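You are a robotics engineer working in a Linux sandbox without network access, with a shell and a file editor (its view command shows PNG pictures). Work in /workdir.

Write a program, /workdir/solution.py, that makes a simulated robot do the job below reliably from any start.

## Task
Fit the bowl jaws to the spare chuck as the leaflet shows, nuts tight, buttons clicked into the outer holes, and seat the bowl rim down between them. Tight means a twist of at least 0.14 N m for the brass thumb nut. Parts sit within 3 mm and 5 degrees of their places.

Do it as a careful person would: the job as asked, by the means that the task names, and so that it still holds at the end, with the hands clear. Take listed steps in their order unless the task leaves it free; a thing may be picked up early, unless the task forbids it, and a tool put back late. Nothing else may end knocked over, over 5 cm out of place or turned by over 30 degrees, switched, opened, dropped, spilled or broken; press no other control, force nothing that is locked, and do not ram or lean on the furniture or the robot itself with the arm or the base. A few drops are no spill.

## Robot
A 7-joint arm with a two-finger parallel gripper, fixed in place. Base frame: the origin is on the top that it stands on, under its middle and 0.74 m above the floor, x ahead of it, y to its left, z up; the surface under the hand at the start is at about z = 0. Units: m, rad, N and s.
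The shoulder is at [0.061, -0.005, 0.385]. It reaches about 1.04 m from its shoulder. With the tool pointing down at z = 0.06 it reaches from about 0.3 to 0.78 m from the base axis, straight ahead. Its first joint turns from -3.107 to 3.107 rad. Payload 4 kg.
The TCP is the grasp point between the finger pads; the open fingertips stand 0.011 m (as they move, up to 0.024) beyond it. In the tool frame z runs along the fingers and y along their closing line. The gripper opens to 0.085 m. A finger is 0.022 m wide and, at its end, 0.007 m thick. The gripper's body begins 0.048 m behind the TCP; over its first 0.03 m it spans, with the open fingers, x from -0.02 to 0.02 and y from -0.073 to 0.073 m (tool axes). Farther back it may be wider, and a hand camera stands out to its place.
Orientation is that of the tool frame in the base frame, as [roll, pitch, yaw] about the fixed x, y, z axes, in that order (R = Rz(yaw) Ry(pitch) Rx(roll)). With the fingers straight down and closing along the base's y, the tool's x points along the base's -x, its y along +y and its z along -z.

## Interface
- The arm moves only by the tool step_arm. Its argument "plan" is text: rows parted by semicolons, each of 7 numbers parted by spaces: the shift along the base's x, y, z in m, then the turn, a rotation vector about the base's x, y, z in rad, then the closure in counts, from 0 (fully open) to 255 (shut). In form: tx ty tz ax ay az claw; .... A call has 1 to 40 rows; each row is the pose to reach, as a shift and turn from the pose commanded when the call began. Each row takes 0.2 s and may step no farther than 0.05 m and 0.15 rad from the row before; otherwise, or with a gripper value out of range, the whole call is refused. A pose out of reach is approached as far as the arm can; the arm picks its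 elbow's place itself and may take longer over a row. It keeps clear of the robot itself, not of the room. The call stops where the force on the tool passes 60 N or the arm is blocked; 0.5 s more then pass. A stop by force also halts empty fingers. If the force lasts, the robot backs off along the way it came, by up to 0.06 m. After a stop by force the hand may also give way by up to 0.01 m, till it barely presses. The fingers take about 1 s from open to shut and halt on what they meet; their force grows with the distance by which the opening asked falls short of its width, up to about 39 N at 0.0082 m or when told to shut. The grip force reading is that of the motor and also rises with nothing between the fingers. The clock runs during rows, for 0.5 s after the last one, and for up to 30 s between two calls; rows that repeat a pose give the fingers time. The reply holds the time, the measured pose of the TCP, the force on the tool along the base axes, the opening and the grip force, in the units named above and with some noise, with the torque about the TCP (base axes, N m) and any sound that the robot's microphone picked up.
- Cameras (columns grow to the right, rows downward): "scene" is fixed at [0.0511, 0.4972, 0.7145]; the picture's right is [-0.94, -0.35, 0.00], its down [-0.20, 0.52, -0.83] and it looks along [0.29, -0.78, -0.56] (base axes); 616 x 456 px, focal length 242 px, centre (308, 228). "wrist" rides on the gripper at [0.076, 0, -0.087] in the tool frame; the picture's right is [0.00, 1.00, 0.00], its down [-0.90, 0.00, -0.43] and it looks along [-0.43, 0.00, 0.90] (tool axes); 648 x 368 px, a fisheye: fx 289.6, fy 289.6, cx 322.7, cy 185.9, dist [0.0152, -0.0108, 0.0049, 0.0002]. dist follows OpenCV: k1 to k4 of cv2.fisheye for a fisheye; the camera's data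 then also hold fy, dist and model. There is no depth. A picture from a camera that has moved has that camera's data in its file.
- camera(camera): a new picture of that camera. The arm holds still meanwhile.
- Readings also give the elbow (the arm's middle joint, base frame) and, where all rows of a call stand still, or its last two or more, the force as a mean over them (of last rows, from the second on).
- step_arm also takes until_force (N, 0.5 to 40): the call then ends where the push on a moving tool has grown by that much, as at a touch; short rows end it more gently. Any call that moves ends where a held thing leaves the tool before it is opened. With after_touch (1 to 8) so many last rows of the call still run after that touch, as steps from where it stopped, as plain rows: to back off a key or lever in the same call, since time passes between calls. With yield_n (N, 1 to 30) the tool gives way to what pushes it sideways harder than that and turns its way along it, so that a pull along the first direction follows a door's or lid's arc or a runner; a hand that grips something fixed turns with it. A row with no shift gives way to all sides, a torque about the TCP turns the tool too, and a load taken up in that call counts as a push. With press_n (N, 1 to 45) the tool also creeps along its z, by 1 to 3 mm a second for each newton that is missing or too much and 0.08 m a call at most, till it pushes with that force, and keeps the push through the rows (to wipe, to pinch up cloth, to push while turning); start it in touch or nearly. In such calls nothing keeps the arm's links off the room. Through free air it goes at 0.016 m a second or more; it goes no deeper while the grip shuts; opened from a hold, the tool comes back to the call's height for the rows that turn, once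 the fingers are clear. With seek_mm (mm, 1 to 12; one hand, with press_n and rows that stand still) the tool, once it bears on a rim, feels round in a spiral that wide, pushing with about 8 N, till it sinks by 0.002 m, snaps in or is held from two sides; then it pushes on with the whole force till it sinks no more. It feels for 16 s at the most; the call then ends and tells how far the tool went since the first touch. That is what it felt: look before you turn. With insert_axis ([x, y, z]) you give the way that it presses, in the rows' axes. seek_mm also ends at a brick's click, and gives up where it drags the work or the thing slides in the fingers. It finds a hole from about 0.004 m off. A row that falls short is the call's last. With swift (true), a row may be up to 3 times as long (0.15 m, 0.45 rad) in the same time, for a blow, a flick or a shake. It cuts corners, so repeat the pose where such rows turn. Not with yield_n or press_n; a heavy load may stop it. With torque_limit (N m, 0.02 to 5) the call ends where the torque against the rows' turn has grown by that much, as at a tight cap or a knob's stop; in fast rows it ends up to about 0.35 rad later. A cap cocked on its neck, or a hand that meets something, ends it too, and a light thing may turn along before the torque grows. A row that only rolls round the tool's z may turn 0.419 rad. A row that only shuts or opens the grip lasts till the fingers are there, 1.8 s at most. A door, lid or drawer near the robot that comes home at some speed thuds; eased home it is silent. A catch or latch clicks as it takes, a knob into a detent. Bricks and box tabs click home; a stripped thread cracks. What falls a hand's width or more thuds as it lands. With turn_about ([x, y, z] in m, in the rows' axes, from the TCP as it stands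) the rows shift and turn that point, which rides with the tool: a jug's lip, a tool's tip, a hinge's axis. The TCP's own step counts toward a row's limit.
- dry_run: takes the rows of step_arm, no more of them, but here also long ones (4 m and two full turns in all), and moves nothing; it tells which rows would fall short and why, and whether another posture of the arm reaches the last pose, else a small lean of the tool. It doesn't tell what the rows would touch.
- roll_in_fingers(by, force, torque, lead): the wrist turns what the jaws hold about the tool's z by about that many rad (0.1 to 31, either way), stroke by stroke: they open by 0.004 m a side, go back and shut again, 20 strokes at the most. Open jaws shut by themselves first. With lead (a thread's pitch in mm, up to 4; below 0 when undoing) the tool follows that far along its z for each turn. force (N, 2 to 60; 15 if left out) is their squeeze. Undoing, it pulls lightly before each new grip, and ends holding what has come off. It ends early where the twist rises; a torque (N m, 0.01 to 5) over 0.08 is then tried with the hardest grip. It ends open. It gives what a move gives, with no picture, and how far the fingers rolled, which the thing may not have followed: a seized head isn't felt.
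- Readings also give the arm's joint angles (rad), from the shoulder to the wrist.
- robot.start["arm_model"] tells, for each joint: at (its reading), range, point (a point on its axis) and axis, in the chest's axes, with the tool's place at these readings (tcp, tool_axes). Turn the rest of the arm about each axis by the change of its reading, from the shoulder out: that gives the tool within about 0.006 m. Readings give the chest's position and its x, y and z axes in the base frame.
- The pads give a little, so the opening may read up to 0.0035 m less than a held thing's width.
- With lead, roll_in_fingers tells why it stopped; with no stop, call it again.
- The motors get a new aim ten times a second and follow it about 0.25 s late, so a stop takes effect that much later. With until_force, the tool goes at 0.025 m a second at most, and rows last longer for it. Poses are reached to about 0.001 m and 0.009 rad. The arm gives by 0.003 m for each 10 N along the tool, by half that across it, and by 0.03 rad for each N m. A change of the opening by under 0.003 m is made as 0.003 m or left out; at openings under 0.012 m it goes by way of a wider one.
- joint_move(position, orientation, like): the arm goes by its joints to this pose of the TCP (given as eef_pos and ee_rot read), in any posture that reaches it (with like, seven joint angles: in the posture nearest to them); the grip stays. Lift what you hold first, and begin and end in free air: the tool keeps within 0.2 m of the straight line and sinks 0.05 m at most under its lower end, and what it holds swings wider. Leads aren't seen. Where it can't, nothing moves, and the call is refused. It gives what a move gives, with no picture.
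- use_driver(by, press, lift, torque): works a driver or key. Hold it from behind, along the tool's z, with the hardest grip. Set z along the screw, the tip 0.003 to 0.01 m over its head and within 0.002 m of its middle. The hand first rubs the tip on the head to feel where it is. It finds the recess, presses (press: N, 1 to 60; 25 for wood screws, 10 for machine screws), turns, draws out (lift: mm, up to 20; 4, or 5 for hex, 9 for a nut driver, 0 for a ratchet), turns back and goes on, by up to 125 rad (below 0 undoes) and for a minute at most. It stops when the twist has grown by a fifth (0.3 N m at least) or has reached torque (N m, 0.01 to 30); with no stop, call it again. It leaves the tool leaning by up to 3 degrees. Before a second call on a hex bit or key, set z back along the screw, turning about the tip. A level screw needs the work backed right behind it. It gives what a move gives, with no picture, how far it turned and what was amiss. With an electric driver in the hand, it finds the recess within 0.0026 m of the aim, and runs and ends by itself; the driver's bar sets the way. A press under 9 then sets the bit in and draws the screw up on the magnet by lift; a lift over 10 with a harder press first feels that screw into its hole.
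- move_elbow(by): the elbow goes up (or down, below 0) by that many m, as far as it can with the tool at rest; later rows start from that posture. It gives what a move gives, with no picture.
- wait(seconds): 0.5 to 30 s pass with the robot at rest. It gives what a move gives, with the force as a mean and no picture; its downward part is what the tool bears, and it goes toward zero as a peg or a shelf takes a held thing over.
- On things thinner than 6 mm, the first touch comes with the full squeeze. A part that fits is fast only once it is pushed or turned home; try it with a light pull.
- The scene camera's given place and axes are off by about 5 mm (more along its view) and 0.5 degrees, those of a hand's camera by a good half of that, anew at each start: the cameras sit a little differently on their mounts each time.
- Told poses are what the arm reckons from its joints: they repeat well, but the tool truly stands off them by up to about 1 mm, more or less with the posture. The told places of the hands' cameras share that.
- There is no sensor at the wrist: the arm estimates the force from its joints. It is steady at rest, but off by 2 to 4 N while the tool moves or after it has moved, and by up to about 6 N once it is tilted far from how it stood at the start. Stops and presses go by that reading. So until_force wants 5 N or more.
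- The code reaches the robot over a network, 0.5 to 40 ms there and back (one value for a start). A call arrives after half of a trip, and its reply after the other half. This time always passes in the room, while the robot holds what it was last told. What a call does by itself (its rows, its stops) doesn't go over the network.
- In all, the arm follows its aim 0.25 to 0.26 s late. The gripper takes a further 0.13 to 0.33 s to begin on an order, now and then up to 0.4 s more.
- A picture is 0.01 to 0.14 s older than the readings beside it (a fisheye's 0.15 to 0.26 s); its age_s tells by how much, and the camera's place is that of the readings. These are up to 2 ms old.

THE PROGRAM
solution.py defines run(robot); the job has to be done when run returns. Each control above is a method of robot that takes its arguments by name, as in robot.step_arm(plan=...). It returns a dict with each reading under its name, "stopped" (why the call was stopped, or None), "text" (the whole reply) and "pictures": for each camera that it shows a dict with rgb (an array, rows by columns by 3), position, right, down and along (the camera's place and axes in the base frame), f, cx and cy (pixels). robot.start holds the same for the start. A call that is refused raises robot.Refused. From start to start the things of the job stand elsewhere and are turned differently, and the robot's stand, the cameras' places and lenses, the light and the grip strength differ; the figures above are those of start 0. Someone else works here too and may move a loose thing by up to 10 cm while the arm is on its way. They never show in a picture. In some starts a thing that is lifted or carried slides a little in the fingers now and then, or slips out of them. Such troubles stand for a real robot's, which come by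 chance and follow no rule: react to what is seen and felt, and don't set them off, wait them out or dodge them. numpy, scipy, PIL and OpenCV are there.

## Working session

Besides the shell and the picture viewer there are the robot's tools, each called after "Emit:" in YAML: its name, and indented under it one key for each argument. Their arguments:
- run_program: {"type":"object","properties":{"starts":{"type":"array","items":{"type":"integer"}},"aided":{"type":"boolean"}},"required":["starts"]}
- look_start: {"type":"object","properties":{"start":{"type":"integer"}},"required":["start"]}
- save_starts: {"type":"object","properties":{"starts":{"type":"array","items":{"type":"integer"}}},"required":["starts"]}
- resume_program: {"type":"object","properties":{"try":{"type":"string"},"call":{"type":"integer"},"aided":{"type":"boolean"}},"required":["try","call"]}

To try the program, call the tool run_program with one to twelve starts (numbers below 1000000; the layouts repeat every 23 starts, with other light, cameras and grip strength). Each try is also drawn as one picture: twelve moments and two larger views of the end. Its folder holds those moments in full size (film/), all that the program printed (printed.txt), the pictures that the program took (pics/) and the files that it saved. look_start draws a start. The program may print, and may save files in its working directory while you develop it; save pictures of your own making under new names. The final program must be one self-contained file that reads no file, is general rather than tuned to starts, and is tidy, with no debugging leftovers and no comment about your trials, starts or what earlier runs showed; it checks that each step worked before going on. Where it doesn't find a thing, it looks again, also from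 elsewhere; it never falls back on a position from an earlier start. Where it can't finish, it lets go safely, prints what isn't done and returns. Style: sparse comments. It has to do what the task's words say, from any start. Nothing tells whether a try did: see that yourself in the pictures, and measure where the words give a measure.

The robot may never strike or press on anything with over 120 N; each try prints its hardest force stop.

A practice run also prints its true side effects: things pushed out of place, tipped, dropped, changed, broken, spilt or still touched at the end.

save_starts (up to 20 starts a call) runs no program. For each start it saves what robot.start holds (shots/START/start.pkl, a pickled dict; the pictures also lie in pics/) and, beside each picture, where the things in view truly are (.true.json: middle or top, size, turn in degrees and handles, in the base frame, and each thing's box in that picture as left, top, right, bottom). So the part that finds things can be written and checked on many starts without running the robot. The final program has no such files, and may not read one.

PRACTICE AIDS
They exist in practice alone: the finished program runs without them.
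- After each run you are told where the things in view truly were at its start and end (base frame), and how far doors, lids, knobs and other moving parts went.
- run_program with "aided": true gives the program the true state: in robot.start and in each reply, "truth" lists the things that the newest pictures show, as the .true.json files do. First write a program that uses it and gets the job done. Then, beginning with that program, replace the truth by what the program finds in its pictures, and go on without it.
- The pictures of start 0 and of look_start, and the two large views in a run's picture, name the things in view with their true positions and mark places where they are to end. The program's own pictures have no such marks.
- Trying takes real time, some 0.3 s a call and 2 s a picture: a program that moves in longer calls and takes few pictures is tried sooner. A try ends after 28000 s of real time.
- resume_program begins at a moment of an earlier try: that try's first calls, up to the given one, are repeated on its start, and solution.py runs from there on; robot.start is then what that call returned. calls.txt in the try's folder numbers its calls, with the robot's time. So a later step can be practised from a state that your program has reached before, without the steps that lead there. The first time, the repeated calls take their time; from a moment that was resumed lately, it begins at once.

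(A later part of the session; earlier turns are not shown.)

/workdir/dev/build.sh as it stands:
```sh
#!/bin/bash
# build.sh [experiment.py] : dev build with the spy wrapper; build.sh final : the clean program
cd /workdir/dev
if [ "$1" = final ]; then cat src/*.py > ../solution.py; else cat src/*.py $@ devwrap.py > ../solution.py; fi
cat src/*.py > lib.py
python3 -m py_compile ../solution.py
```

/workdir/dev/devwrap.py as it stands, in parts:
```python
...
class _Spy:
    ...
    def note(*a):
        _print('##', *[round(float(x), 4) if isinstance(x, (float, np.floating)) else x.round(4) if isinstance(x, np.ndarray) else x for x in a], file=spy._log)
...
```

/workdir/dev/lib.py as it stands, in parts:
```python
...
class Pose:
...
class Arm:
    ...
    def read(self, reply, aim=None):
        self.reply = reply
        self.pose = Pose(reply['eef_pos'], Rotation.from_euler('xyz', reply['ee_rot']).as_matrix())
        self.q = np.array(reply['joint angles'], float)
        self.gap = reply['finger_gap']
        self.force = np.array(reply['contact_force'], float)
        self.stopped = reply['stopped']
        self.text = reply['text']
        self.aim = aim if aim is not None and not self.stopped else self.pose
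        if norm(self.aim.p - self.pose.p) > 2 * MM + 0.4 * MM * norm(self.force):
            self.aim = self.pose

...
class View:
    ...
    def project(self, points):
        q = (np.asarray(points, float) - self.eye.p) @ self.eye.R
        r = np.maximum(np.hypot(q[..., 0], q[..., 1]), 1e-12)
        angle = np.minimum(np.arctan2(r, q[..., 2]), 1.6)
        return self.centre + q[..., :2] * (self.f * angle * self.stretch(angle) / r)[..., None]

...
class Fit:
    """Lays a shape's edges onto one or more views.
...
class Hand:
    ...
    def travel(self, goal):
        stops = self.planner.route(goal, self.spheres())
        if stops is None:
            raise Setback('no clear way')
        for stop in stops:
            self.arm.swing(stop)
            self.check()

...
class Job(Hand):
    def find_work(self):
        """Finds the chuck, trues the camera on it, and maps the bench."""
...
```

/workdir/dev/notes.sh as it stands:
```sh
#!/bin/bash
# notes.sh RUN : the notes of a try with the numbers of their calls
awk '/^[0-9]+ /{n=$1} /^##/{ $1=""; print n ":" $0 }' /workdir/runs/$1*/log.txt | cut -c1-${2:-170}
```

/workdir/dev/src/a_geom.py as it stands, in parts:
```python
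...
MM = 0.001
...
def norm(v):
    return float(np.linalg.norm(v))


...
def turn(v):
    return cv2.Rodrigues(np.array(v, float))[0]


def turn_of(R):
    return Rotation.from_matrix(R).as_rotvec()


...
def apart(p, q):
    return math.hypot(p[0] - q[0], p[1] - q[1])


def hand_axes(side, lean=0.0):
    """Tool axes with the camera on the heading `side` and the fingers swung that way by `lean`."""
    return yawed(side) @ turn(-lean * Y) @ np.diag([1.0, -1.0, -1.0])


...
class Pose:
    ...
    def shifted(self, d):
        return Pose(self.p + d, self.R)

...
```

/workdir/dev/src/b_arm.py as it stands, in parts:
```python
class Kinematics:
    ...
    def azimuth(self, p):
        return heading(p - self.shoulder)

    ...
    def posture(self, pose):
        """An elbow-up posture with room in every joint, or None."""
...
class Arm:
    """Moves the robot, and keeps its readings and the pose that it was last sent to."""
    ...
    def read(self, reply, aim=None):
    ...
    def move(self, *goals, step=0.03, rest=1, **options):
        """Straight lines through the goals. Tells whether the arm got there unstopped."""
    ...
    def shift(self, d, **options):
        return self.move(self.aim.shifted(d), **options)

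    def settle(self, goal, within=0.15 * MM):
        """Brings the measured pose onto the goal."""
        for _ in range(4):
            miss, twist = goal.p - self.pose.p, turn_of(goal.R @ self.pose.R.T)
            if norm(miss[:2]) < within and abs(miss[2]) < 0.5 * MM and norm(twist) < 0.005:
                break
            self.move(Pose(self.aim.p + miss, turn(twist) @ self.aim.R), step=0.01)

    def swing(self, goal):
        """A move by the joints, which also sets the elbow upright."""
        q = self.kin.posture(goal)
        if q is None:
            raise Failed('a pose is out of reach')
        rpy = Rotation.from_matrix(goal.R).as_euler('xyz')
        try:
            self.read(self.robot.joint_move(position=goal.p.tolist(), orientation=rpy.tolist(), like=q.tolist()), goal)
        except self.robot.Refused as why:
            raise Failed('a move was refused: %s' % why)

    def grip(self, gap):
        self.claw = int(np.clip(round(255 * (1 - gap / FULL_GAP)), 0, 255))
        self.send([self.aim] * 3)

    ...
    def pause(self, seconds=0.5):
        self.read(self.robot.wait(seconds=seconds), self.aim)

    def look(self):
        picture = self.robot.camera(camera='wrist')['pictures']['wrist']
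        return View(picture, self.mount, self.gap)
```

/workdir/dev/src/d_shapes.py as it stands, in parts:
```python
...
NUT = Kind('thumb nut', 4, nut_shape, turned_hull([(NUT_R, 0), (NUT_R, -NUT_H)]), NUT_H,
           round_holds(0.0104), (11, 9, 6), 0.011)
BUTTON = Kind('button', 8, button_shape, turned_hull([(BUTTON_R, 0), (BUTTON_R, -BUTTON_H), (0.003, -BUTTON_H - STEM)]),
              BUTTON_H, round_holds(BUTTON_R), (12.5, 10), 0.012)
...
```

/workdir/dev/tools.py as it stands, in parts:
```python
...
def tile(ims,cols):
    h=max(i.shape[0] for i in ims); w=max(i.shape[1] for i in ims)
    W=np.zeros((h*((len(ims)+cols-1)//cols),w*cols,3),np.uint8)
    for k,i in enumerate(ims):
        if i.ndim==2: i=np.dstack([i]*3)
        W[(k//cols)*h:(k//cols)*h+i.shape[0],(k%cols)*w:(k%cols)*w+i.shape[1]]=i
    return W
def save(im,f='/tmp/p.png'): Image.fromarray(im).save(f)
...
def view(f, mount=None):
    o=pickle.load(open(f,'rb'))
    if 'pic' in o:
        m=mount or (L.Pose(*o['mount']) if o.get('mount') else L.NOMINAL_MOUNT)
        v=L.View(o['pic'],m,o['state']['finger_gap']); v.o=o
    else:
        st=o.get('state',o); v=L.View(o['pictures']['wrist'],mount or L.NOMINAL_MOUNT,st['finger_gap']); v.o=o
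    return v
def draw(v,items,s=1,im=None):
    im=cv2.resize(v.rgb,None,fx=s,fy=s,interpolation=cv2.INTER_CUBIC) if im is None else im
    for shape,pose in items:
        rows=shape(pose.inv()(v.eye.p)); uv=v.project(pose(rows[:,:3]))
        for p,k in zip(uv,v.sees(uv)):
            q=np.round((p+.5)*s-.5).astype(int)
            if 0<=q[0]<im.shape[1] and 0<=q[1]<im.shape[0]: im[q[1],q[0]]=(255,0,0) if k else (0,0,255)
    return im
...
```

```bash
cd /workdir/dev; awk '/^[0-9]+ /{n=$1} n>=121 && n<=147' ../runs/018*/log.txt | sed 's/joint angles/q/; s/moment[^|]*|//; s/grip_force[^|]*|//; s/finger_gap[^|]*|//; s/mean force[^|]*|//' | cut -c1-210 | grep -v "^##"; cat > q.py <<'E'
from tools import *
from lib import *
ims=[]
for n,p in ((258,[0.652,-0.074,0.032]),(261,[0.652,-0.074,0.032]),(275,[0.652,-0.074,0.032]),(390,[0.695,-0.116,0.032]),(404,[0.695,-0.116,0.032]),(288,None),(417,None),(381,[0.520,-0.002,0.104])):
    v=view('../runs/018_start1/v%04d_wrist.pkl'%n)
    if p is None: p=v.tool([0,0,0.0133])
    f=Fit([v],nut_shape,Pose(p),[.003,.003,0,0,0,0]); print(n,f.pose.p,f.match)
    c=(v.project(f.pose.p-0.005*Z)*7).astype(int); o=c-240
    im=draw(v,[(nut_shape,f.pose)],7)
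    ims.append(im[o[1]:o[1]+480,o[0]:o[0]+480])
save(tile(ims,4))
E
python3 q.py
```

```text
121 step_arm {'rows': (5, ' 0.00005 -0.00022 -0.02189 0.00261 -0.00461 0.00261 255')}
     -> time_s: 161.1 | eef_pos: [0.5372, -0.0569, 0.1277] | ee_rot: [3.135, -0.002, 0.904] | contact_force: [-0.6, 0.6, 0.8] |     q: [-0.134, 0.763, -0.023, 1.738, 0.031, 0.634, 0.997]
122 step_arm {'rows': (2, ' 0.00014 -0.00053 0.00005 -0.00013 -0.00126 -0.00145 255')}
     -> time_s: 162.0 | eef_pos: [0.5378, -0.0577, 0.1282] | ee_rot: [3.133, -0.002, 0.904] | contact_force: [-0.1, 0.7, 0.9] |    q: [-0.136, 0.763, -0.023, 1.737, 0.031, 0.635, 0.998]
123 step_arm {'rows': (2, ' -0.00046 0.00027 -0.00045 0.00110 0.00031 -0.00145 255')}
     -> time_s: 162.9 | eef_pos: [0.5376, -0.0577, 0.1275] | ee_rot: [3.135, -0.002, 0.904] | contact_force: [-0.1, 0.8, 1.0] |    q: [-0.136, 0.764, -0.023, 1.737, 0.031, 0.634, 0.998]
124 step_arm {'rows': (2, ' -0.00026 0.00027 0.00025 -0.00013 -0.00126 -0.00145 255')}
     -> time_s: 163.8 | eef_pos: [0.5368, -0.0569, 0.1275] | ee_rot: [3.135, -0.002, 0.904] | contact_force: [-0.3, 0.5, 0.0] |    q: [-0.134, 0.763, -0.023, 1.74, 0.031, 0.632, 0.997]
125 step_arm {'rows': (2, ' 0.00054 -0.00053 0.00025 -0.00013 -0.00126 -0.00145 255')}
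     -> time_s: 164.7 | eef_pos: [0.5374, -0.0577, 0.1277] | ee_rot: [3.133, -0.002, 0.895] | contact_force: [0.5, 0.1, -0.4] |    q: [-0.134, 0.763, -0.021, 1.738, 0.028, 0.634, 0.991]
126 wait {'seconds': 0.5}
     -> time_s: 165.7 | eef_pos: [0.5372, -0.0576, 0.1275] | ee_rot: [3.134, -0.002, 0.895] | contact_force: [0.4, 0.1, -0.4] |     q: [-0.134, 0.763, -0.021, 1.738, 0.028, 0.634, 0.991]
127 camera wrist
128 step_arm {'rows': (3, ' -0.00014 0.00037 -0.00038 -0.00228 0.00866 0.00490 255')}
     -> time_s: 166.9 | eef_pos: [0.5374, -0.0573, 0.1271] | ee_rot: [3.135, -0.002, 0.904] | contact_force: [0.5, 0.3, -1.0] |     q: [-0.136, 0.764, -0.023, 1.738, 0.031, 0.634, 0.998]
129 step_arm {'rows': (2, ' -0.00026 -0.00030 0.00038 -0.00173 0.00393 -0.00236 255')}
     -> time_s: 167.8 | eef_pos: [0.5367, -0.0578, 0.1276] | ee_rot: [3.136, 0.007, 0.904] | contact_force: [0.2, 0.0, -0.5] |    q: [-0.129, 0.764, -0.017, 1.733, 0.035, 0.644, 0.993]
130 step_arm {'rows': (2, ' 0.00044 0.00020 -0.00012 0.00471 -0.00243 -0.00237 255')}
     -> time_s: 168.7 | eef_pos: [0.5374, -0.0572, 0.1275] | ee_rot: [3.14, 0.0, 0.897] | contact_force: [-0.2, 0.6, 0.4] |    q: [-0.136, 0.766, -0.023, 1.731, 0.028, 0.644, 0.995]
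131 step_arm {'rows': (2, ' -0.00026 -0.00040 -0.00002 -0.00326 -0.00122 0.00464 255')}
     -> time_s: 169.7 | eef_pos: [0.5364, -0.0576, 0.1274] | ee_rot: [3.14, 0.0, 0.897] | contact_force: [0.0, 0.5, 0.7] |    q: [-0.138, 0.764, -0.023, 1.733, 0.03, 0.642, 0.995]
132 step_arm {'rows': (2, ' 0.00074 -0.00000 0.00008 -0.00326 -0.00122 0.00464 255')}
     -> time_s: 170.6 | eef_pos: [0.5376, -0.0577, 0.1284] | ee_rot: [3.131, 0.002, 0.907] | contact_force: [0.1, 0.2, -0.2] |    q: [-0.131, 0.763, -0.019, 1.737, 0.035, 0.635, 0.995]
133 wait {'seconds': 0.5}
     -> time_s: 171.6 | eef_pos: [0.5376, -0.0577, 0.1278] | ee_rot: [3.131, 0.002, 0.906] | contact_force: [0.0, 0.2, -0.2] |     q: [-0.131, 0.763, -0.019, 1.737, 0.035, 0.635, 0.995]
134 camera wrist
135 step_arm {'rows': (3, ' -0.00042 0.00069 -0.00021 0.00334 -0.00241 -0.00456 255')}
     -> time_s: 172.7 | eef_pos: [0.537, -0.0568, 0.1275] | ee_rot: [3.131, 0.002, 0.906] | contact_force: [0.7, 0.7, -0.2] |     q: [-0.129, 0.763, -0.019, 1.74, 0.035, 0.632, 0.993]
136 step_arm {'rows': (2, ' 0.00039 -0.00062 0.00009 0.00367 0.00124 -0.00438 255')}
     -> time_s: 173.7 | eef_pos: [0.5376, -0.0578, 0.1272] | ee_rot: [3.14, 0.0, 0.897] | contact_force: [-0.5, 1.0, 0.2] |    q: [-0.138, 0.768, -0.023, 1.73, 0.03, 0.644, 0.995]
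137 step_arm {'rows': (2, ' -0.00021 0.00038 0.00039 -0.00348 -0.00458 0.00463 255')}
     -> time_s: 174.6 | eef_pos: [0.5375, -0.0574, 0.1282] | ee_rot: [3.131, 0.002, 0.898] | contact_force: [-0.4, 0.4, 0.3] |    q: [-0.129, 0.763, -0.017, 1.737, 0.033, 0.635, 0.988]
138 step_arm {'rows': (2, ' -0.00011 -0.00002 -0.00061 0.00368 0.00122 0.00362 255')}
     -> time_s: 175.5 | eef_pos: [0.5374, -0.0574, 0.1278] | ee_rot: [3.129, -0.007, 0.906] | contact_force: [-0.2, 0.3, -0.5] |    q: [-0.138, 0.761, -0.026, 1.744, 0.031, 0.623, 1.0]
139 step_arm {'rows': (2, ' -0.00001 -0.00002 -0.00021 -0.00216 0.00838 -0.00435 255')}
     -> time_s: 176.4 | eef_pos: [0.5377, -0.0574, 0.1275] | ee_rot: [3.14, 0.0, 0.906] | contact_force: [0.1, 0.9, -0.9] |    q: [-0.138, 0.766, -0.026, 1.73, 0.031, 0.644, 1.0]
140 wait {'seconds': 0.5}
     -> time_s: 177.4 | eef_pos: [0.5378, -0.0574, 0.1275] | ee_rot: [3.14, 0.0, 0.906] | contact_force: [0.1, 0.9, -0.9] |     q: [-0.138, 0.766, -0.026, 1.73, 0.031, 0.644, 1.0]
141 camera wrist
142 step_arm {'rows': (3, ' -0.00030 0.00022 0.00023 -0.00160 -0.00318 -0.00014 255')}
     -> time_s: 178.6 | eef_pos: [0.5377, -0.0574, 0.1275] | ee_rot: [3.14, 0.0, 0.906] | contact_force: [0.2, 0.9, -0.9] |     q: [-0.138, 0.766, -0.026, 1.73, 0.031, 0.644, 1.0]
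143 step_arm {'rows': (2, ' -0.00054 -0.00009 0.00001 -0.00333 -0.00153 -0.00500 255')}
     -> time_s: 179.5 | eef_pos: [0.5363, -0.0571, 0.1272] | ee_rot: [3.131, 0.002, 0.897] | contact_force: [0.3, -0.5, -0.1] |    q: [-0.129, 0.763, -0.017, 1.742, 0.033, 0.63, 0.988]
144 step_arm {'rows': (2, ' 0.00086 -0.00039 0.00031 0.00383 0.00429 0.00399 255')}
     -> time_s: 180.4 | eef_pos: [0.5369, -0.0583, 0.1279] | ee_rot: [3.14, 0.0, 0.897] | contact_force: [0.4, -0.7, -0.6] |    q: [-0.14, 0.764, -0.024, 1.731, 0.03, 0.644, 0.995]
145 step_arm {'rows': (2, ' 0.00026 0.00081 -0.00039 -0.00334 -0.00151 0.00400 255')}
     -> time_s: 181.3 | eef_pos: [0.5381, -0.0571, 0.1275] | ee_rot: [3.131, 0.002, 0.906] | contact_force: [-0.3, -1.2, -0.3] |    q: [-0.131, 0.764, -0.021, 1.737, 0.037, 0.634, 0.993]
146 step_arm {'rows': (2, ' -0.00094 -0.00039 0.00001 0.00381 0.00430 -0.00501 255')}
     -> time_s: 182.2 | eef_pos: [0.5369, -0.0569, 0.1269] | ee_rot: [-3.141, 0.008, 0.897] | contact_force: [0.2, -0.5, -1.2] |    q: [-0.129, 0.768, -0.019, 1.726, 0.033, 0.651, 0.988]
147 step_arm {'until_force': 6, 'rows': (15, ' 0.00000 0.00000 -0.02840 0.00000 0.00000 0.00000 255')}
     -> time_s: 186.0 | eef_pos: [0.537, -0.057, 0.1013] | ee_rot: [-3.141, 0.008, 0.897] | contact_force: [-1.2, 0.7, 1.1] |    q: [-0.129, 0.819, -0.019, 1.733, 0.037, 0.593, 0.984] | stopped in row 15: the f
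258 [ 0.6527 -0.0734  0.032 ] 0.8314606741573034
261 [ 0.6532 -0.0736  0.032 ] 0.7078651685393258
275 [ 0.654 -0.074  0.032] 0.7692307692307693
390 [ 0.6956 -0.1154  0.032 ] 0.651685393258427
404 [ 0.6962 -0.1149  0.032 ] 0.8333333333333334
288 [ 0.5183 -0.0027  0.1185] 0.9846153846153847
417 [ 0.4739 -0.0076  0.1209] 0.7692307692307693
381 [ 0.5205 -0.0021  0.104 ] 0.5393258426966292
```

View /tmp/p.png

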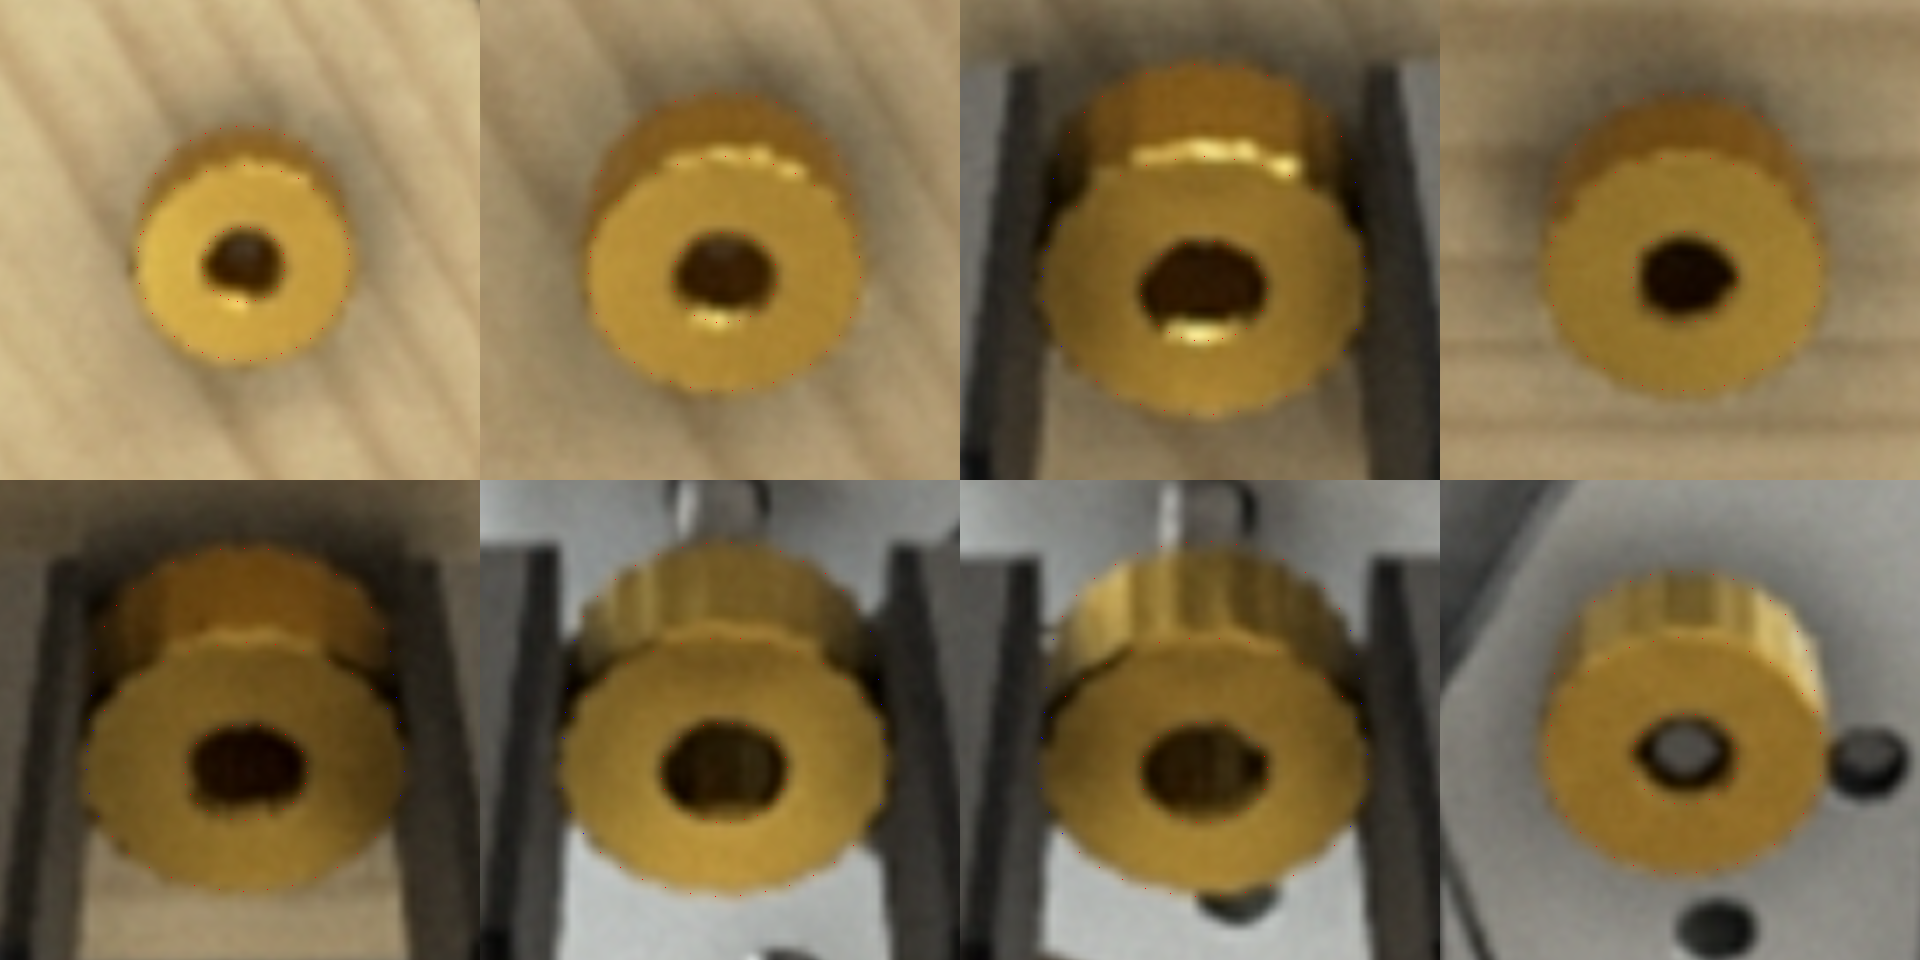

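```bash
cd /workdir/dev; cat > ex9.py <<'E'


def run(robot):
    arm = Arm(robot)
    arm.swing(Pose([0.5372, -0.057, 0.2], hand_axes(0.9)))
    zero = arm.aim
    def show(tag):
        arm.pause()
        note(tag, (arm.aim.p - zero.p) * 1000, (arm.pose.p - zero.p) * 1000, turn_of(arm.aim.R @ zero.R.T) * 1000, (turn_of(arm.pose.R @ zero.R.T) * 1000).round(1))
    show('start')
    for axis, name in ((X, 'x'), (Y, 'y')):
        for d in [0.2] * 8 + [-0.2] * 8:
            arm.shift(d * MM * axis)
            show(name)
    for d in [2] * 7 + [-2] * 7:
        arm.move(Pose(arm.aim.p, turn(d * 0.001 * X) @ arm.aim.R))
        show('rx')
    for d in range(8):
        arm.shift(-3 * MM * Z, step=0.001)
        show('z')
E
./build.sh ex9.py
```

```text
(no output)
```

Emit:
run_program:
  starts: [1]
  aided: true

```text
start 1: the program ran to its end; ended at 115 s after 110 calls; force stops 0; side effects: none; picture: runs/019_start1/film.png
truly, at the start (base frame, m): spare chuck middle [0.5, -0.028, 0.051], turned -39.0 degrees; jaw plate middle [0.708, -0.242, 0.023], turned 135.0 degrees; jaw plate middle [0.611, -0.146, 0.023], turned 135.0 degrees; jaw plate middle [0.619, -0.388, 0.019], turned 62.0 degrees; jaw plate middle [0.541, -0.217, 0.023], turned 135.0 degrees; turned bowl middle [0.261, 0.075, 0.046], turned 137.0 degrees; brass thumb nut middle [0.78, -0.201, 0.025], turned 135.0 degrees; rubber button middle [0.425, 0.139, 0.022], turned 137.0 degrees; rubber button middle [0.389, 0.174, 0.022], turned 137.0 degrees; brass thumb nut middle [0.738, -0.158, 0.025], turned 135.0 degrees; rubber button middle [0.353, 0.208, 0.022], turned 137.0 degrees; rubber button middle [0.316, 0.242, 0.022], turned 137.0 degrees; brass thumb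 nut middle [0.695, -0.116, 0.025], turned 135.0 degrees; rubber button middle [0.391, 0.103, 0.022], turned 137.0 degrees; rubber button middle [0.355, 0.137, 0.022], turned 137.0 degrees; brass thumb nut middle [0.652, -0.074, 0.025], turned 135.0 degrees
truly, at the end (base frame, m): spare chuck middle [0.5, -0.028, 0.051], turned -39.0 degrees; jaw plate middle [0.708, -0.242, 0.023], turned 135.0 degrees; jaw plate middle [0.611, -0.146, 0.023], turned 135.0 degrees; jaw plate middle [0.619, -0.388, 0.019], turned 62.0 degrees; jaw plate middle [0.541, -0.217, 0.023], turned 135.0 degrees; turned bowl middle [0.261, 0.075, 0.046], turned 137.0 degrees; brass thumb nut middle [0.78, -0.201, 0.025], turned 135.0 degrees; rubber button middle [0.425, 0.139, 0.022], turned 137.0 degrees; rubber button middle [0.389, 0.174, 0.022], turned 137.0 degrees; brass thumb nut middle [0.738, -0.158, 0.025], turned 135.0 degrees; rubber button middle [0.353, 0.208, 0.022], turned 137.0 degrees; rubber button middle [0.316, 0.242, 0.022], turned 137.0 degrees; brass thumb nut middle [0.695, -0.116, 0.025], turned 135.0 degrees; rubber button middle [0.391, 0.103, 0.022], turned 137.0 degrees; rubber button middle [0.355, 0.137, 0.022], turned 137.0 degrees; brass thumb nut middle [0.652, -0.074, 0.025], turned 135.0 degrees
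```

```bash
cd /workdir/dev; ./notes.sh 019 130 | cut -d: -f2
```

```text
 start [0. 0. 0.] [0.1 0. 0. ] [0. 0. 0.] [1.8 0.6 2. ]
 x [0.2 0. 0. ] [0.1 0. 0. ] [0. 0. 0.] [1.8 0.6 2. ]
 x [0.4 0. 0. ] [0.1 0.1 0. ] [0. 0. 0.] [1.8 0.6 2. ]
 x [0.6 0. 0. ] [0.1 0.1 0. ] [0. 0. 0.] [1.8 0.6 2. ]
 x [0.8 0. 0. ] [ 0.9 0.4 -0.1] [0. 0. 0.] [1.8 0.6 2. ]
 x [1. 0. 0.] [ 0.9 0.4 -0.1] [0. 0. 0.] [1.8 0.6 2. ]
 x [1.2 0. 0. ] [ 1.5 -0.2 -0.1] [0. 0. 0.] [1.8 0.6 2. ]
 x [1.4 0. 0. ] [ 1.5 -0.2 -0.1] [0. 0. 0.] [1.8 0.6 2. ]
 x [1.6 0. 0. ] [ 1.5 -0.2 -0.1] [0. 0. 0.] [1.8 0.6 2. ]
 x [1.4 0. 0. ] [ 1.5 -0.2 -0.1] [0. 0. 0.] [1.8 0.6 2. ]
 x [1.2 0. 0. ] [ 1.5 -0.2 -0.1] [0. 0. 0.] [1.8 0.6 2. ]
 x [1. 0. 0.] [ 1.5 -0.2 -0.1] [0. 0. 0.] [1.8 0.6 2. ]
 x [0.8 0. 0. ] [ 1.5 -0.2 -0.1] [0. 0. 0.] [1.8 0.6 2. ]
 x [0.6 0. 0. ] [ 0.7 0.6 -0.1] [0. 0. 0.] [1.8 0.6 2. ]
 x [0.4 0. 0. ] [-0.1 -0.2 -0.2] [0. 0. 0.] [1.8 0.6 2. ]
 x [0.2 0. 0. ] [-0.1 -0.2 -0.3] [0. 0. 0.] [1.8 0.6 2. ]
 x [0. 0. 0.] [-0.1 -0.2 -0.3] [0. 0. 0.] [1.8 0.6 2. ]
 y [0. 0.2 0. ] [-0.1 -0.2 -0.3] [0. 0. 0.] [1.8 0.6 2. ]
 y [0. 0.4 0. ] [-0.1 -0.2 -0.3] [0. 0. 0.] [1.8 0.6 2. ]
 y [0. 0.6 0. ] [-0.1 -0.2 -0.3] [0. 0. 0.] [1. 1.2 2. ]
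 y [0. 0.8 0. ] [ 0.1 1.1 -0.3] [0. 0. 0.] [1.8 0.6 2. ]
 y [0. 1. 0.] [ 0.1 1.1 -0.3] [0. 0. 0.] [1.8 0.6 2. ]
 y [0. 1.2 0. ] [ 0.1 1.1 -0.3] [0. 0. 0.] [1.8 0.6 2. ]
 y [0. 1.4 0. ] [ 0.1 1.1 -0.3] [0. 0. 0.] [1.8 0.6 2. ]
 y [0. 1.6 0. ] [ 0.1 1.1 -0.3] [0. 0. 0.] [1.8 0.6 2. ]
 y [0. 1.4 0. ] [ 0.1 1.1 -0.3] [0. 0. 0.] [1.8 0.6 2. ]
 y [0. 1.2 0. ] [ 0.1 1.1 -0.3] [0. 0. 0.] [1.8 0.6 2. ]
 y [0. 1. 0.] [ 0.1 1.1 -0.3] [0. 0. 0.] [1.8 0.6 2. ]
 y [0. 0.8 0. ] [ 0.1 1.1 -0.3] [0. 0. 0.] [1.8 0.6 2. ]
 y [0. 0.6 0. ] [ 0.1 1.1 -0.3] [0. 0. 0.] [1.8 0.6 2. ]
 y [0. 0.4 0. ] [-0.2 -0.1 -0.3] [0. 0. 0.] [1.8 0.6 2. ]
 y [0. 0.2 0. ] [-0.3 -0.1 -0.3] [0. 0. 0.] [1.8 0.6 2. ]
 y [0. 0. 0.] [-0.2 -0.1 -0.3] [0. 0. 0.] [1.8 0.6 2. ]
 rx [0. 0. 0.] [-0.3 -0.1 -0.3] [ 2. 0. -0.] [1.8 0.6 2. ]
 rx [0. 0. 0.] [-0.2 -0.1 -0.3] [4. 0. 0.] [1.8 0.6 2. ]
 rx [0. 0. 0.] [-0.2 -0.1 -0.3] [ 6. 0. -0.] [1.8 0.6 2. ]
 rx [0. 0. 0.] [-0.2 -0.1 -0.3] [ 8. -0. -0.] [1.8 0.6 2. ]
 rx [0. 0. 0.] [-0.2 0.4 -0.3] [10. 0. -0.] [ 9.9 -2. 2. ]
 rx [0. 0. 0.] [-0.2 0.4 -0.3] [12. 0. -0.] [ 9.9 -2. 2. ]
 rx [0. 0. 0.] [-0.2 0.4 -0.3] [14. -0. -0.] [ 9.9 -2. 2. ]
 rx [0. 0. 0.] [-0.2 0.4 -0.3] [12. -0. -0.] [ 9.9 -2. 2. ]
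 rx [0. 0. 0.] [-0.2 0.4 -0.3] [10. -0. -0.] [ 9.9 -2. 2. ]
 rx [0. 0. 0.] [-0.2 0.4 -0.3] [ 8. -0. -0.] [ 9.9 -2. 2. ]
 rx [0. 0. 0.] [ 0.1 0.4 -0.2] [ 6. -0. -0.] [ 9.9 -2. 2. ]
 rx [0. 0. 0.] [ 0.1 0.3 -0.2] [ 4. -0. -0.] [ 9.9 -2. 2. ]
 rx [0. 0. 0.] [ 0. 0. -0.4] [ 2. -0. -0.] [1. 1.2 2. ]
 rx [0. 0. 0.] [ 0. 0. -0.4] [ 0. -0. -0.] [1. 1.2 2. ]
 z [ 0. 0. -3.] [ 0.2 0.1 -2.6] [ 0. -0. -0.] [2.6 0. 2. ]
 z [ 0. 0. -6.] [ 0.3 -0.2 -5.8] [ 0. -0. -0.] [2.6 0. 2. ]
 z [ 0. 0. -9.] [ 0.2 -0.1 -9. ] [ 0. -0. -0.] [2.6 0. 2. ]
 z [ 0. 0. -12.] [ 0.3 -0.1 -11.7] [ 0. -0. -0.] [1. 1.2 2. ]
 z [ 0. 0. -15.] [ 0.1 -0.2 -14.8] [ 0. -0. -0.] [2.6 0. 2. ]
 z [ 0. 0. -18.] [ 0.4 -0.1 -18. ] [ 0. -0. -0.] [2.6 0. 2. ]
 z [ 0. 0. -21.] [ 0.3 -0.3 -20.9] [ 0. -0. -0.] [2.6 0. 2. ]
 z [ 0. 0. -24.] [ 0.3 -0.1 -24.2] [ 0. -0. -0.] [2.6 0. 2. ]
```

```bash
cd /workdir/dev; python3 - <<'E'
s=open('src/b_arm.py').read()
a=s.index('    def settle'); b=s.index('    def swing')
s=s[:a]+'''    def settle(self, goal):
        """Makes up for a miss that is larger than the joints' smallest steps."""
        for _ in range(2):
            miss = goal.p - self.pose.p
            if norm(miss) > 0.75 * MM and not self.stopped:
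                self.shift(0.7 * miss)

'''+s[b:]
open('src/b_arm.py','w').write(s)
E
cat > ex10.py <<'E'


def run(robot):
    job = Job(robot); job.find_work(); arm = job.arm; out = []
    for kind, n in ((NUT, 2), (BUTTON, 1)):
        parts = sorted(job.room.parts(kind), key=lambda p: abs(apart(p.middle, arm.kin.shoulder) - 0.5))[:n]
        for part in parts:
            az = arm.kin.azimuth(part.middle); ids = []
            arm.grip(0.055)
            for side in (-2.6, -1.57, 0, 1.57, 2.6):
                pose = Pose(part.middle + 0.013 * Z, hand_axes(az + side))
                if arm.kin.posture(pose) is None or arm.kin.posture(pose.shifted(0.07 * Z)) is None:
                    continue
                for h in (0.07, 0.025):
                    job.travel(pose.shifted(h * Z)); job.look(); ids.append(robot._k)
            out.append((kind.name, part.pose.p, ids))
    import pickle
    pickle.dump(out, open('sets.pkl', 'wb'))
E
./build.sh ex10.py
```

```text
(no output)
```

Emit:
run_program:
  starts: [3,5,10,16,19]
  aided: true

```text
start 3: the program ran to its end; ended at 199 s after 120 calls; force stops 0; side effects: none; picture: runs/020_start3/film.png
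truly, at the start (base frame, m): spare chuck middle [0.494, -0.029, 0.051], turned 122.0 degrees; jaw plate middle [0.716, -0.25, 0.023], turned 135.0 degrees; jaw plate middle [0.62, -0.154, 0.023], turned 135.0 degrees; jaw plate middle [0.641, -0.413, 0.018], turned 71.0 degrees; jaw plate middle [0.549, -0.225, 0.023], turned 135.0 degrees; turned bowl middle [0.265, 0.074, 0.046], turned 139.0 degrees; brass thumb nut middle [0.786, -0.185, 0.025], turned 87.0 degrees; rubber button middle [0.426, 0.145, 0.022], turned 139.0 degrees; rubber button middle [0.389, 0.178, 0.022], turned 139.0 degrees; brass thumb nut middle [0.746, -0.166, 0.025], turned 135.0 degrees; rubber button middle [0.351, 0.211, 0.022], turned 139.0 degrees; rubber button middle [0.313, 0.244, 0.022], turned 139.0 degrees; brass thumb nut middle [0.724, -0.126, 0.025], turned 13.0 degrees; rubber button middle [0.393, 0.108, 0.022], turned 139.0 degrees; rubber button middle [0.356, 0.14, 0.022], turned 139.0 degrees; brass thumb nut middle [0.661, -0.081, 0.025], turned 135.0 degrees
truly, at the end (base frame, m): spare chuck middle [0.494, -0.029, 0.051], turned 122.0 degrees; jaw plate middle [0.716, -0.25, 0.023], turned 135.0 degrees; jaw plate middle [0.62, -0.154, 0.023], turned 135.0 degrees; jaw plate middle [0.641, -0.413, 0.018], turned 71.0 degrees; jaw plate middle [0.549, -0.225, 0.023], turned 135.0 degrees; turned bowl middle [0.265, 0.074, 0.046], turned 139.0 degrees; rubber button middle [0.426, 0.145, 0.022], turned 139.0 degrees; rubber button middle [0.389, 0.178, 0.022], turned 139.0 degrees; brass thumb nut middle [0.746, -0.166, 0.025], turned 135.0 degrees; rubber button middle [0.351, 0.211, 0.022], turned 139.0 degrees; rubber button middle [0.313, 0.244, 0.022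], turned 139.0 degrees; brass thumb nut middle [0.724, -0.126, 0.025], turned 13.0 degrees; rubber button middle [0.393, 0.108, 0.022], turned 139.0 degrees; rubber button middle [0.356, 0.14, 0.022], turned 139.0 degrees; brass thumb nut middle [0.661, -0.081, 0.025], turned 135.0 degrees; rubber button middle [0.318, 0.173, 0.022], turned 139.0 degrees

start 5: the program ran to its end; ended at 205 s after 124 calls; force stops 0; side effects: none; picture: runs/020_start5/film.png
truly, at the start (base frame, m): spare chuck middle [0.501, 0.074, 0.051], turned -123.0 degrees; jaw plate middle [0.23, -0.233, 0.02], turned -140.0 degrees; jaw plate middle [0.409, -0.112, 0.023], turned -160.0 degrees; jaw plate middle [0.18, -0.08, 0.02], turned -104.0 degrees; jaw plate middle [0.376, -0.025, 0.023], turned -145.0 degrees; turned bowl middle [0.628, 0.278, 0.046], turned 37.0 degrees; brass thumb nut middle [0.316, -0.286, 0.025], turned -105.0 degrees; rubber button middle [0.663, 0.105, 0.022], turned 37.0 degrees; rubber button middle [0.703, 0.135, 0.022], turned 37.0 degrees; brass thumb nut middle [0.373, -0.229, 0.025], turned 38.0 degrees; rubber button middle [0.743, 0.165, 0.022], turned 37.0 degrees; rubber button middle [0.783, 0.194, 0.022], turned 37.0 degrees; brass thumb nut middle [0.42, -0.192, 0.025], turned 38.0 degrees; rubber button middle [0.633, 0.145, 0.022], turned 37.0 degrees; rubber button middle [0.673, 0.175, 0.022], turned 37.0 degrees; brass thumb nut middle [0.467, -0.155, 0.025], turned 38.0 degrees
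truly, at the end (base frame, m): spare chuck middle [0.501, 0.074, 0.051], turned -123.0 degrees; jaw plate middle [0.23, -0.233, 0.02], turned -140.0 degrees; jaw plate middle [0.409, -0.112, 0.023], turned -160.0 degrees; jaw plate middle [0.18, -0.08, 0.02], turned -104.0 degrees; jaw plate middle [0.376, -0.025, 0.023], turned -145.0 degrees; turned bowl middle [0.628, 0.278, 0.046], turned 37.0 degrees; brass thumb nut middle [0.316, -0.286, 0.025], turned -105.0 degrees; rubber button middle [0.663, 0.105, 0.022], turned 37.0 degrees; rubber button middle [0.703, 0.135, 0.022], turned 37.0 degrees; brass thumb nut middle [0.373, -0.229, 0.025], turned 38.0 degrees; rubber button middle [0.743, 0.165, 0.022], turned 37.0 degrees; rubber button middle [0.783, 0.194, 0.022], turned 37.0 degrees; brass thumb nut middle [0.42, -0.192, 0.025], turned 38.0 degrees; rubber button middle [0.633, 0.145, 0.022], turned 37.0 degrees; rubber button middle [0.673, 0.175, 0.022], turned 37.0 degrees; brass thumb nut middle [0.467, -0.155, 0.025], turned 38.0 degrees

start 10: the program ran to its end; ended at 201 s after 122 calls; force stops 0; side effects: none; picture: runs/020_start10/film.png
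truly, at the start (base frame, m): spare chuck middle [0.501, -0.013, 0.051], turned 115.0 degrees; jaw plate middle [0.716, -0.25, 0.023], turned 135.0 degrees; jaw plate middle [0.62, -0.154, 0.023], turned 135.0 degrees; jaw plate middle [0.661, -0.367, 0.023], turned 106.0 degrees; jaw plate middle [0.549, -0.225, 0.023], turned 135.0 degrees; turned bowl middle [0.258, 0.07, 0.046], turned 136.0 degrees; brass thumb nut middle [0.778, -0.188, 0.025], turned -23.0 degrees; rubber button middle [0.423, 0.133, 0.022], turned 136.0 degrees; rubber button middle [0.387, 0.168, 0.022], turned 136.0 degrees; brass thumb nut middle [0.746, -0.166, 0.025], turned 135.0 degrees; rubber button middle [0.351, 0.202, 0.022], turned 136.0 degrees; rubber button middle [0.315, 0.237, 0.022], turned 136.0 degrees; brass thumb nut middle [0.704, -0.124, 0.025], turned 135.0 degrees; rubber button middle [0.388, 0.097, 0.022], turned 136.0 degrees; rubber button middle [0.352, 0.132, 0.022], turned 136.0 degrees; brass thumb nut middle [0.661, -0.081, 0.025], turned 135.0 degrees
truly, at the end (base frame, m): spare chuck middle [0.501, -0.013, 0.051], turned 115.0 degrees; jaw plate middle [0.716, -0.25, 0.023], turned 135.0 degrees; jaw plate middle [0.62, -0.154, 0.023], turned 135.0 degrees; jaw plate middle [0.661, -0.367, 0.023], turned 106.0 degrees; jaw plate middle [0.549, -0.225, 0.023], turned 135.0 degrees; turned bowl middle [0.258, 0.07, 0.046], turned 136.0 degrees; brass thumb nut middle [0.778, -0.188, 0.025], turned -23.0 degrees; rubber button middle [0.423, 0.133, 0.022], turned 136.0 degrees; rubber button middle [0.387, 0.168, 0.022], turned 136.0 degrees; brass thumb nut middle [0.746, -0.166, 0.025], turned 135.0 degrees; rubber button middle [0.351, 0.202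, 0.022], turned 136.0 degrees; rubber button middle [0.315, 0.237, 0.022], turned 136.0 degrees; brass thumb nut middle [0.704, -0.124, 0.025], turned 135.0 degrees; rubber button middle [0.388, 0.097, 0.022], turned 136.0 degrees; rubber button middle [0.352, 0.132, 0.022], turned 136.0 degrees; brass thumb nut middle [0.661, -0.081, 0.025], turned 135.0 degrees

start 16: the program ran to its end; ended at 214 s after 133 calls; force stops 0; side effects: none; picture: runs/020_start16/film.png
truly, at the start (base frame, m): spare chuck middle [0.473, -0.048, 0.051], turned 155.0 degrees; jaw plate middle [0.717, -0.25, 0.023], turned 136.0 degrees; jaw plate middle [0.62, -0.155, 0.023], turned 136.0 degrees; jaw plate middle [0.63, -0.383, 0.021], turned 85.0 degrees; jaw plate middle [0.55, -0.226, 0.023], turned 136.0 degrees; turned bowl middle [0.262, 0.094, 0.046], turned 132.0 degrees; brass thumb nut middle [0.801, -0.219, 0.025], turned 135.0 degrees; rubber button middle [0.431, 0.146, 0.022], turned 132.0 degrees; rubber button middle [0.397, 0.183, 0.022], turned 132.0 degrees; brass thumb nut middle [0.747, -0.166, 0.025], turned 136.0 degrees; rubber button middle [0.364, 0.22, 0.022], turned 132.0 degrees; rubber button middle [0.33, 0.257, 0.022], turned 132.0 degrees; brass thumb nut middle [0.685, -0.131, 0.025], turned 79.0 degrees; rubber button middle [0.393, 0.112, 0.022], turned 132.0 degrees; rubber button middle [0.36, 0.149, 0.022], turned 132.0 degrees; brass thumb nut middle [0.661, -0.082, 0.025], turned 136.0 degrees
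truly, at the end (base frame, m): spare chuck middle [0.473, -0.048, 0.051], turned 155.0 degrees; jaw plate middle [0.717, -0.25, 0.023], turned 136.0 degrees; jaw plate middle [0.62, -0.155, 0.023], turned 136.0 degrees; jaw plate middle [0.63, -0.383, 0.021], turned 85.0 degrees; jaw plate middle [0.55, -0.226, 0.023], turned 136.0 degrees; turned bowl middle [0.262, 0.094, 0.046], turned 132.0 degrees; brass thumb nut middle [0.801, -0.219, 0.025], turned 135.0 degrees; rubber button middle [0.431, 0.146, 0.022], turned 132.0 degrees; rubber button middle [0.397, 0.183, 0.022], turned 132.0 degrees; brass thumb nut middle [0.747, -0.166, 0.025], turned 136.0 degrees; rubber button middle [0.364, 0.22, 0.022], turned 132.0 degrees; rubber button middle [0.33, 0.257, 0.022], turned 132.0 degrees; brass thumb nut middle [0.685, -0.131, 0.025], turned 79.0 degrees; rubber button middle [0.393, 0.112, 0.022], turned 132.0 degrees; rubber button middle [0.36, 0.149, 0.022], turned 132.0 degrees; brass thumb nut middle [0.661, -0.082, 0.025], turned 136.0 degrees

start 19: the program ran to its end; ended at 204 s after 122 calls; force stops 0; side effects: none; picture: runs/020_start19/film.png
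truly, at the start (base frame, m): spare chuck middle [0.48, 0.002, 0.051], turned 138.0 degrees; jaw plate middle [0.698, -0.248, 0.023], turned 133.0 degrees; jaw plate middle [0.606, -0.148, 0.023], turned 133.0 degrees; jaw plate middle [0.646, -0.396, 0.021], turned 111.0 degrees; jaw plate middle [0.532, -0.216, 0.023], turned 133.0 degrees; turned bowl middle [0.254, 0.084, 0.046], turned 132.0 degrees; brass thumb nut middle [0.772, -0.209, 0.025], turned 133.0 degrees; rubber button middle [0.423, 0.135, 0.022], turned 132.0 degrees; rubber button middle [0.39, 0.172, 0.022], turned 132.0 degrees; brass thumb nut middle [0.731, -0.165, 0.025], turned 133.0 degrees; rubber button middle [0.356, 0.209, 0.022], turned 132.0 degrees; rubber button middle [0.323, 0.247, 0.022], turned 132.0 degrees; brass thumb nut middle [0.69, -0.121, 0.025], turned 133.0 degrees; rubber button middle [0.386, 0.102, 0.022], turned 132.0 degrees; rubber button middle [0.352, 0.139, 0.022], turned 132.0 degrees; brass thumb nut middle [0.65, -0.077, 0.025], turned 133.0 degrees
truly, at the end (base frame, m): spare chuck middle [0.48, 0.002, 0.051], turned 138.0 degrees; jaw plate middle [0.698, -0.248, 0.023], turned 133.0 degrees; jaw plate middle [0.606, -0.148, 0.023], turned 133.0 degrees; jaw plate middle [0.646, -0.396, 0.021], turned 111.0 degrees; jaw plate middle [0.532, -0.216, 0.023], turned 133.0 degrees; turned bowl middle [0.254, 0.084, 0.046], turned 132.0 degrees; brass thumb nut middle [0.772, -0.209, 0.025], turned 133.0 degrees; rubber button middle [0.423, 0.135, 0.022], turned 132.0 degrees; rubber button middle [0.39, 0.172, 0.022], turned 132.0 degrees; brass thumb nut middle [0.731, -0.165, 0.025], turned 133.0 degrees; rubber button middle [0.356, 0.209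, 0.022], turned 132.0 degrees; rubber button middle [0.323, 0.247, 0.022], turned 132.0 degrees; brass thumb nut middle [0.69, -0.121, 0.025], turned 133.0 degrees; rubber button middle [0.386, 0.102, 0.022], turned 132.0 degrees; rubber button middle [0.352, 0.139, 0.022], turned 132.0 degrees; brass thumb nut middle [0.65, -0.077, 0.025], turned 133.0 degrees
```

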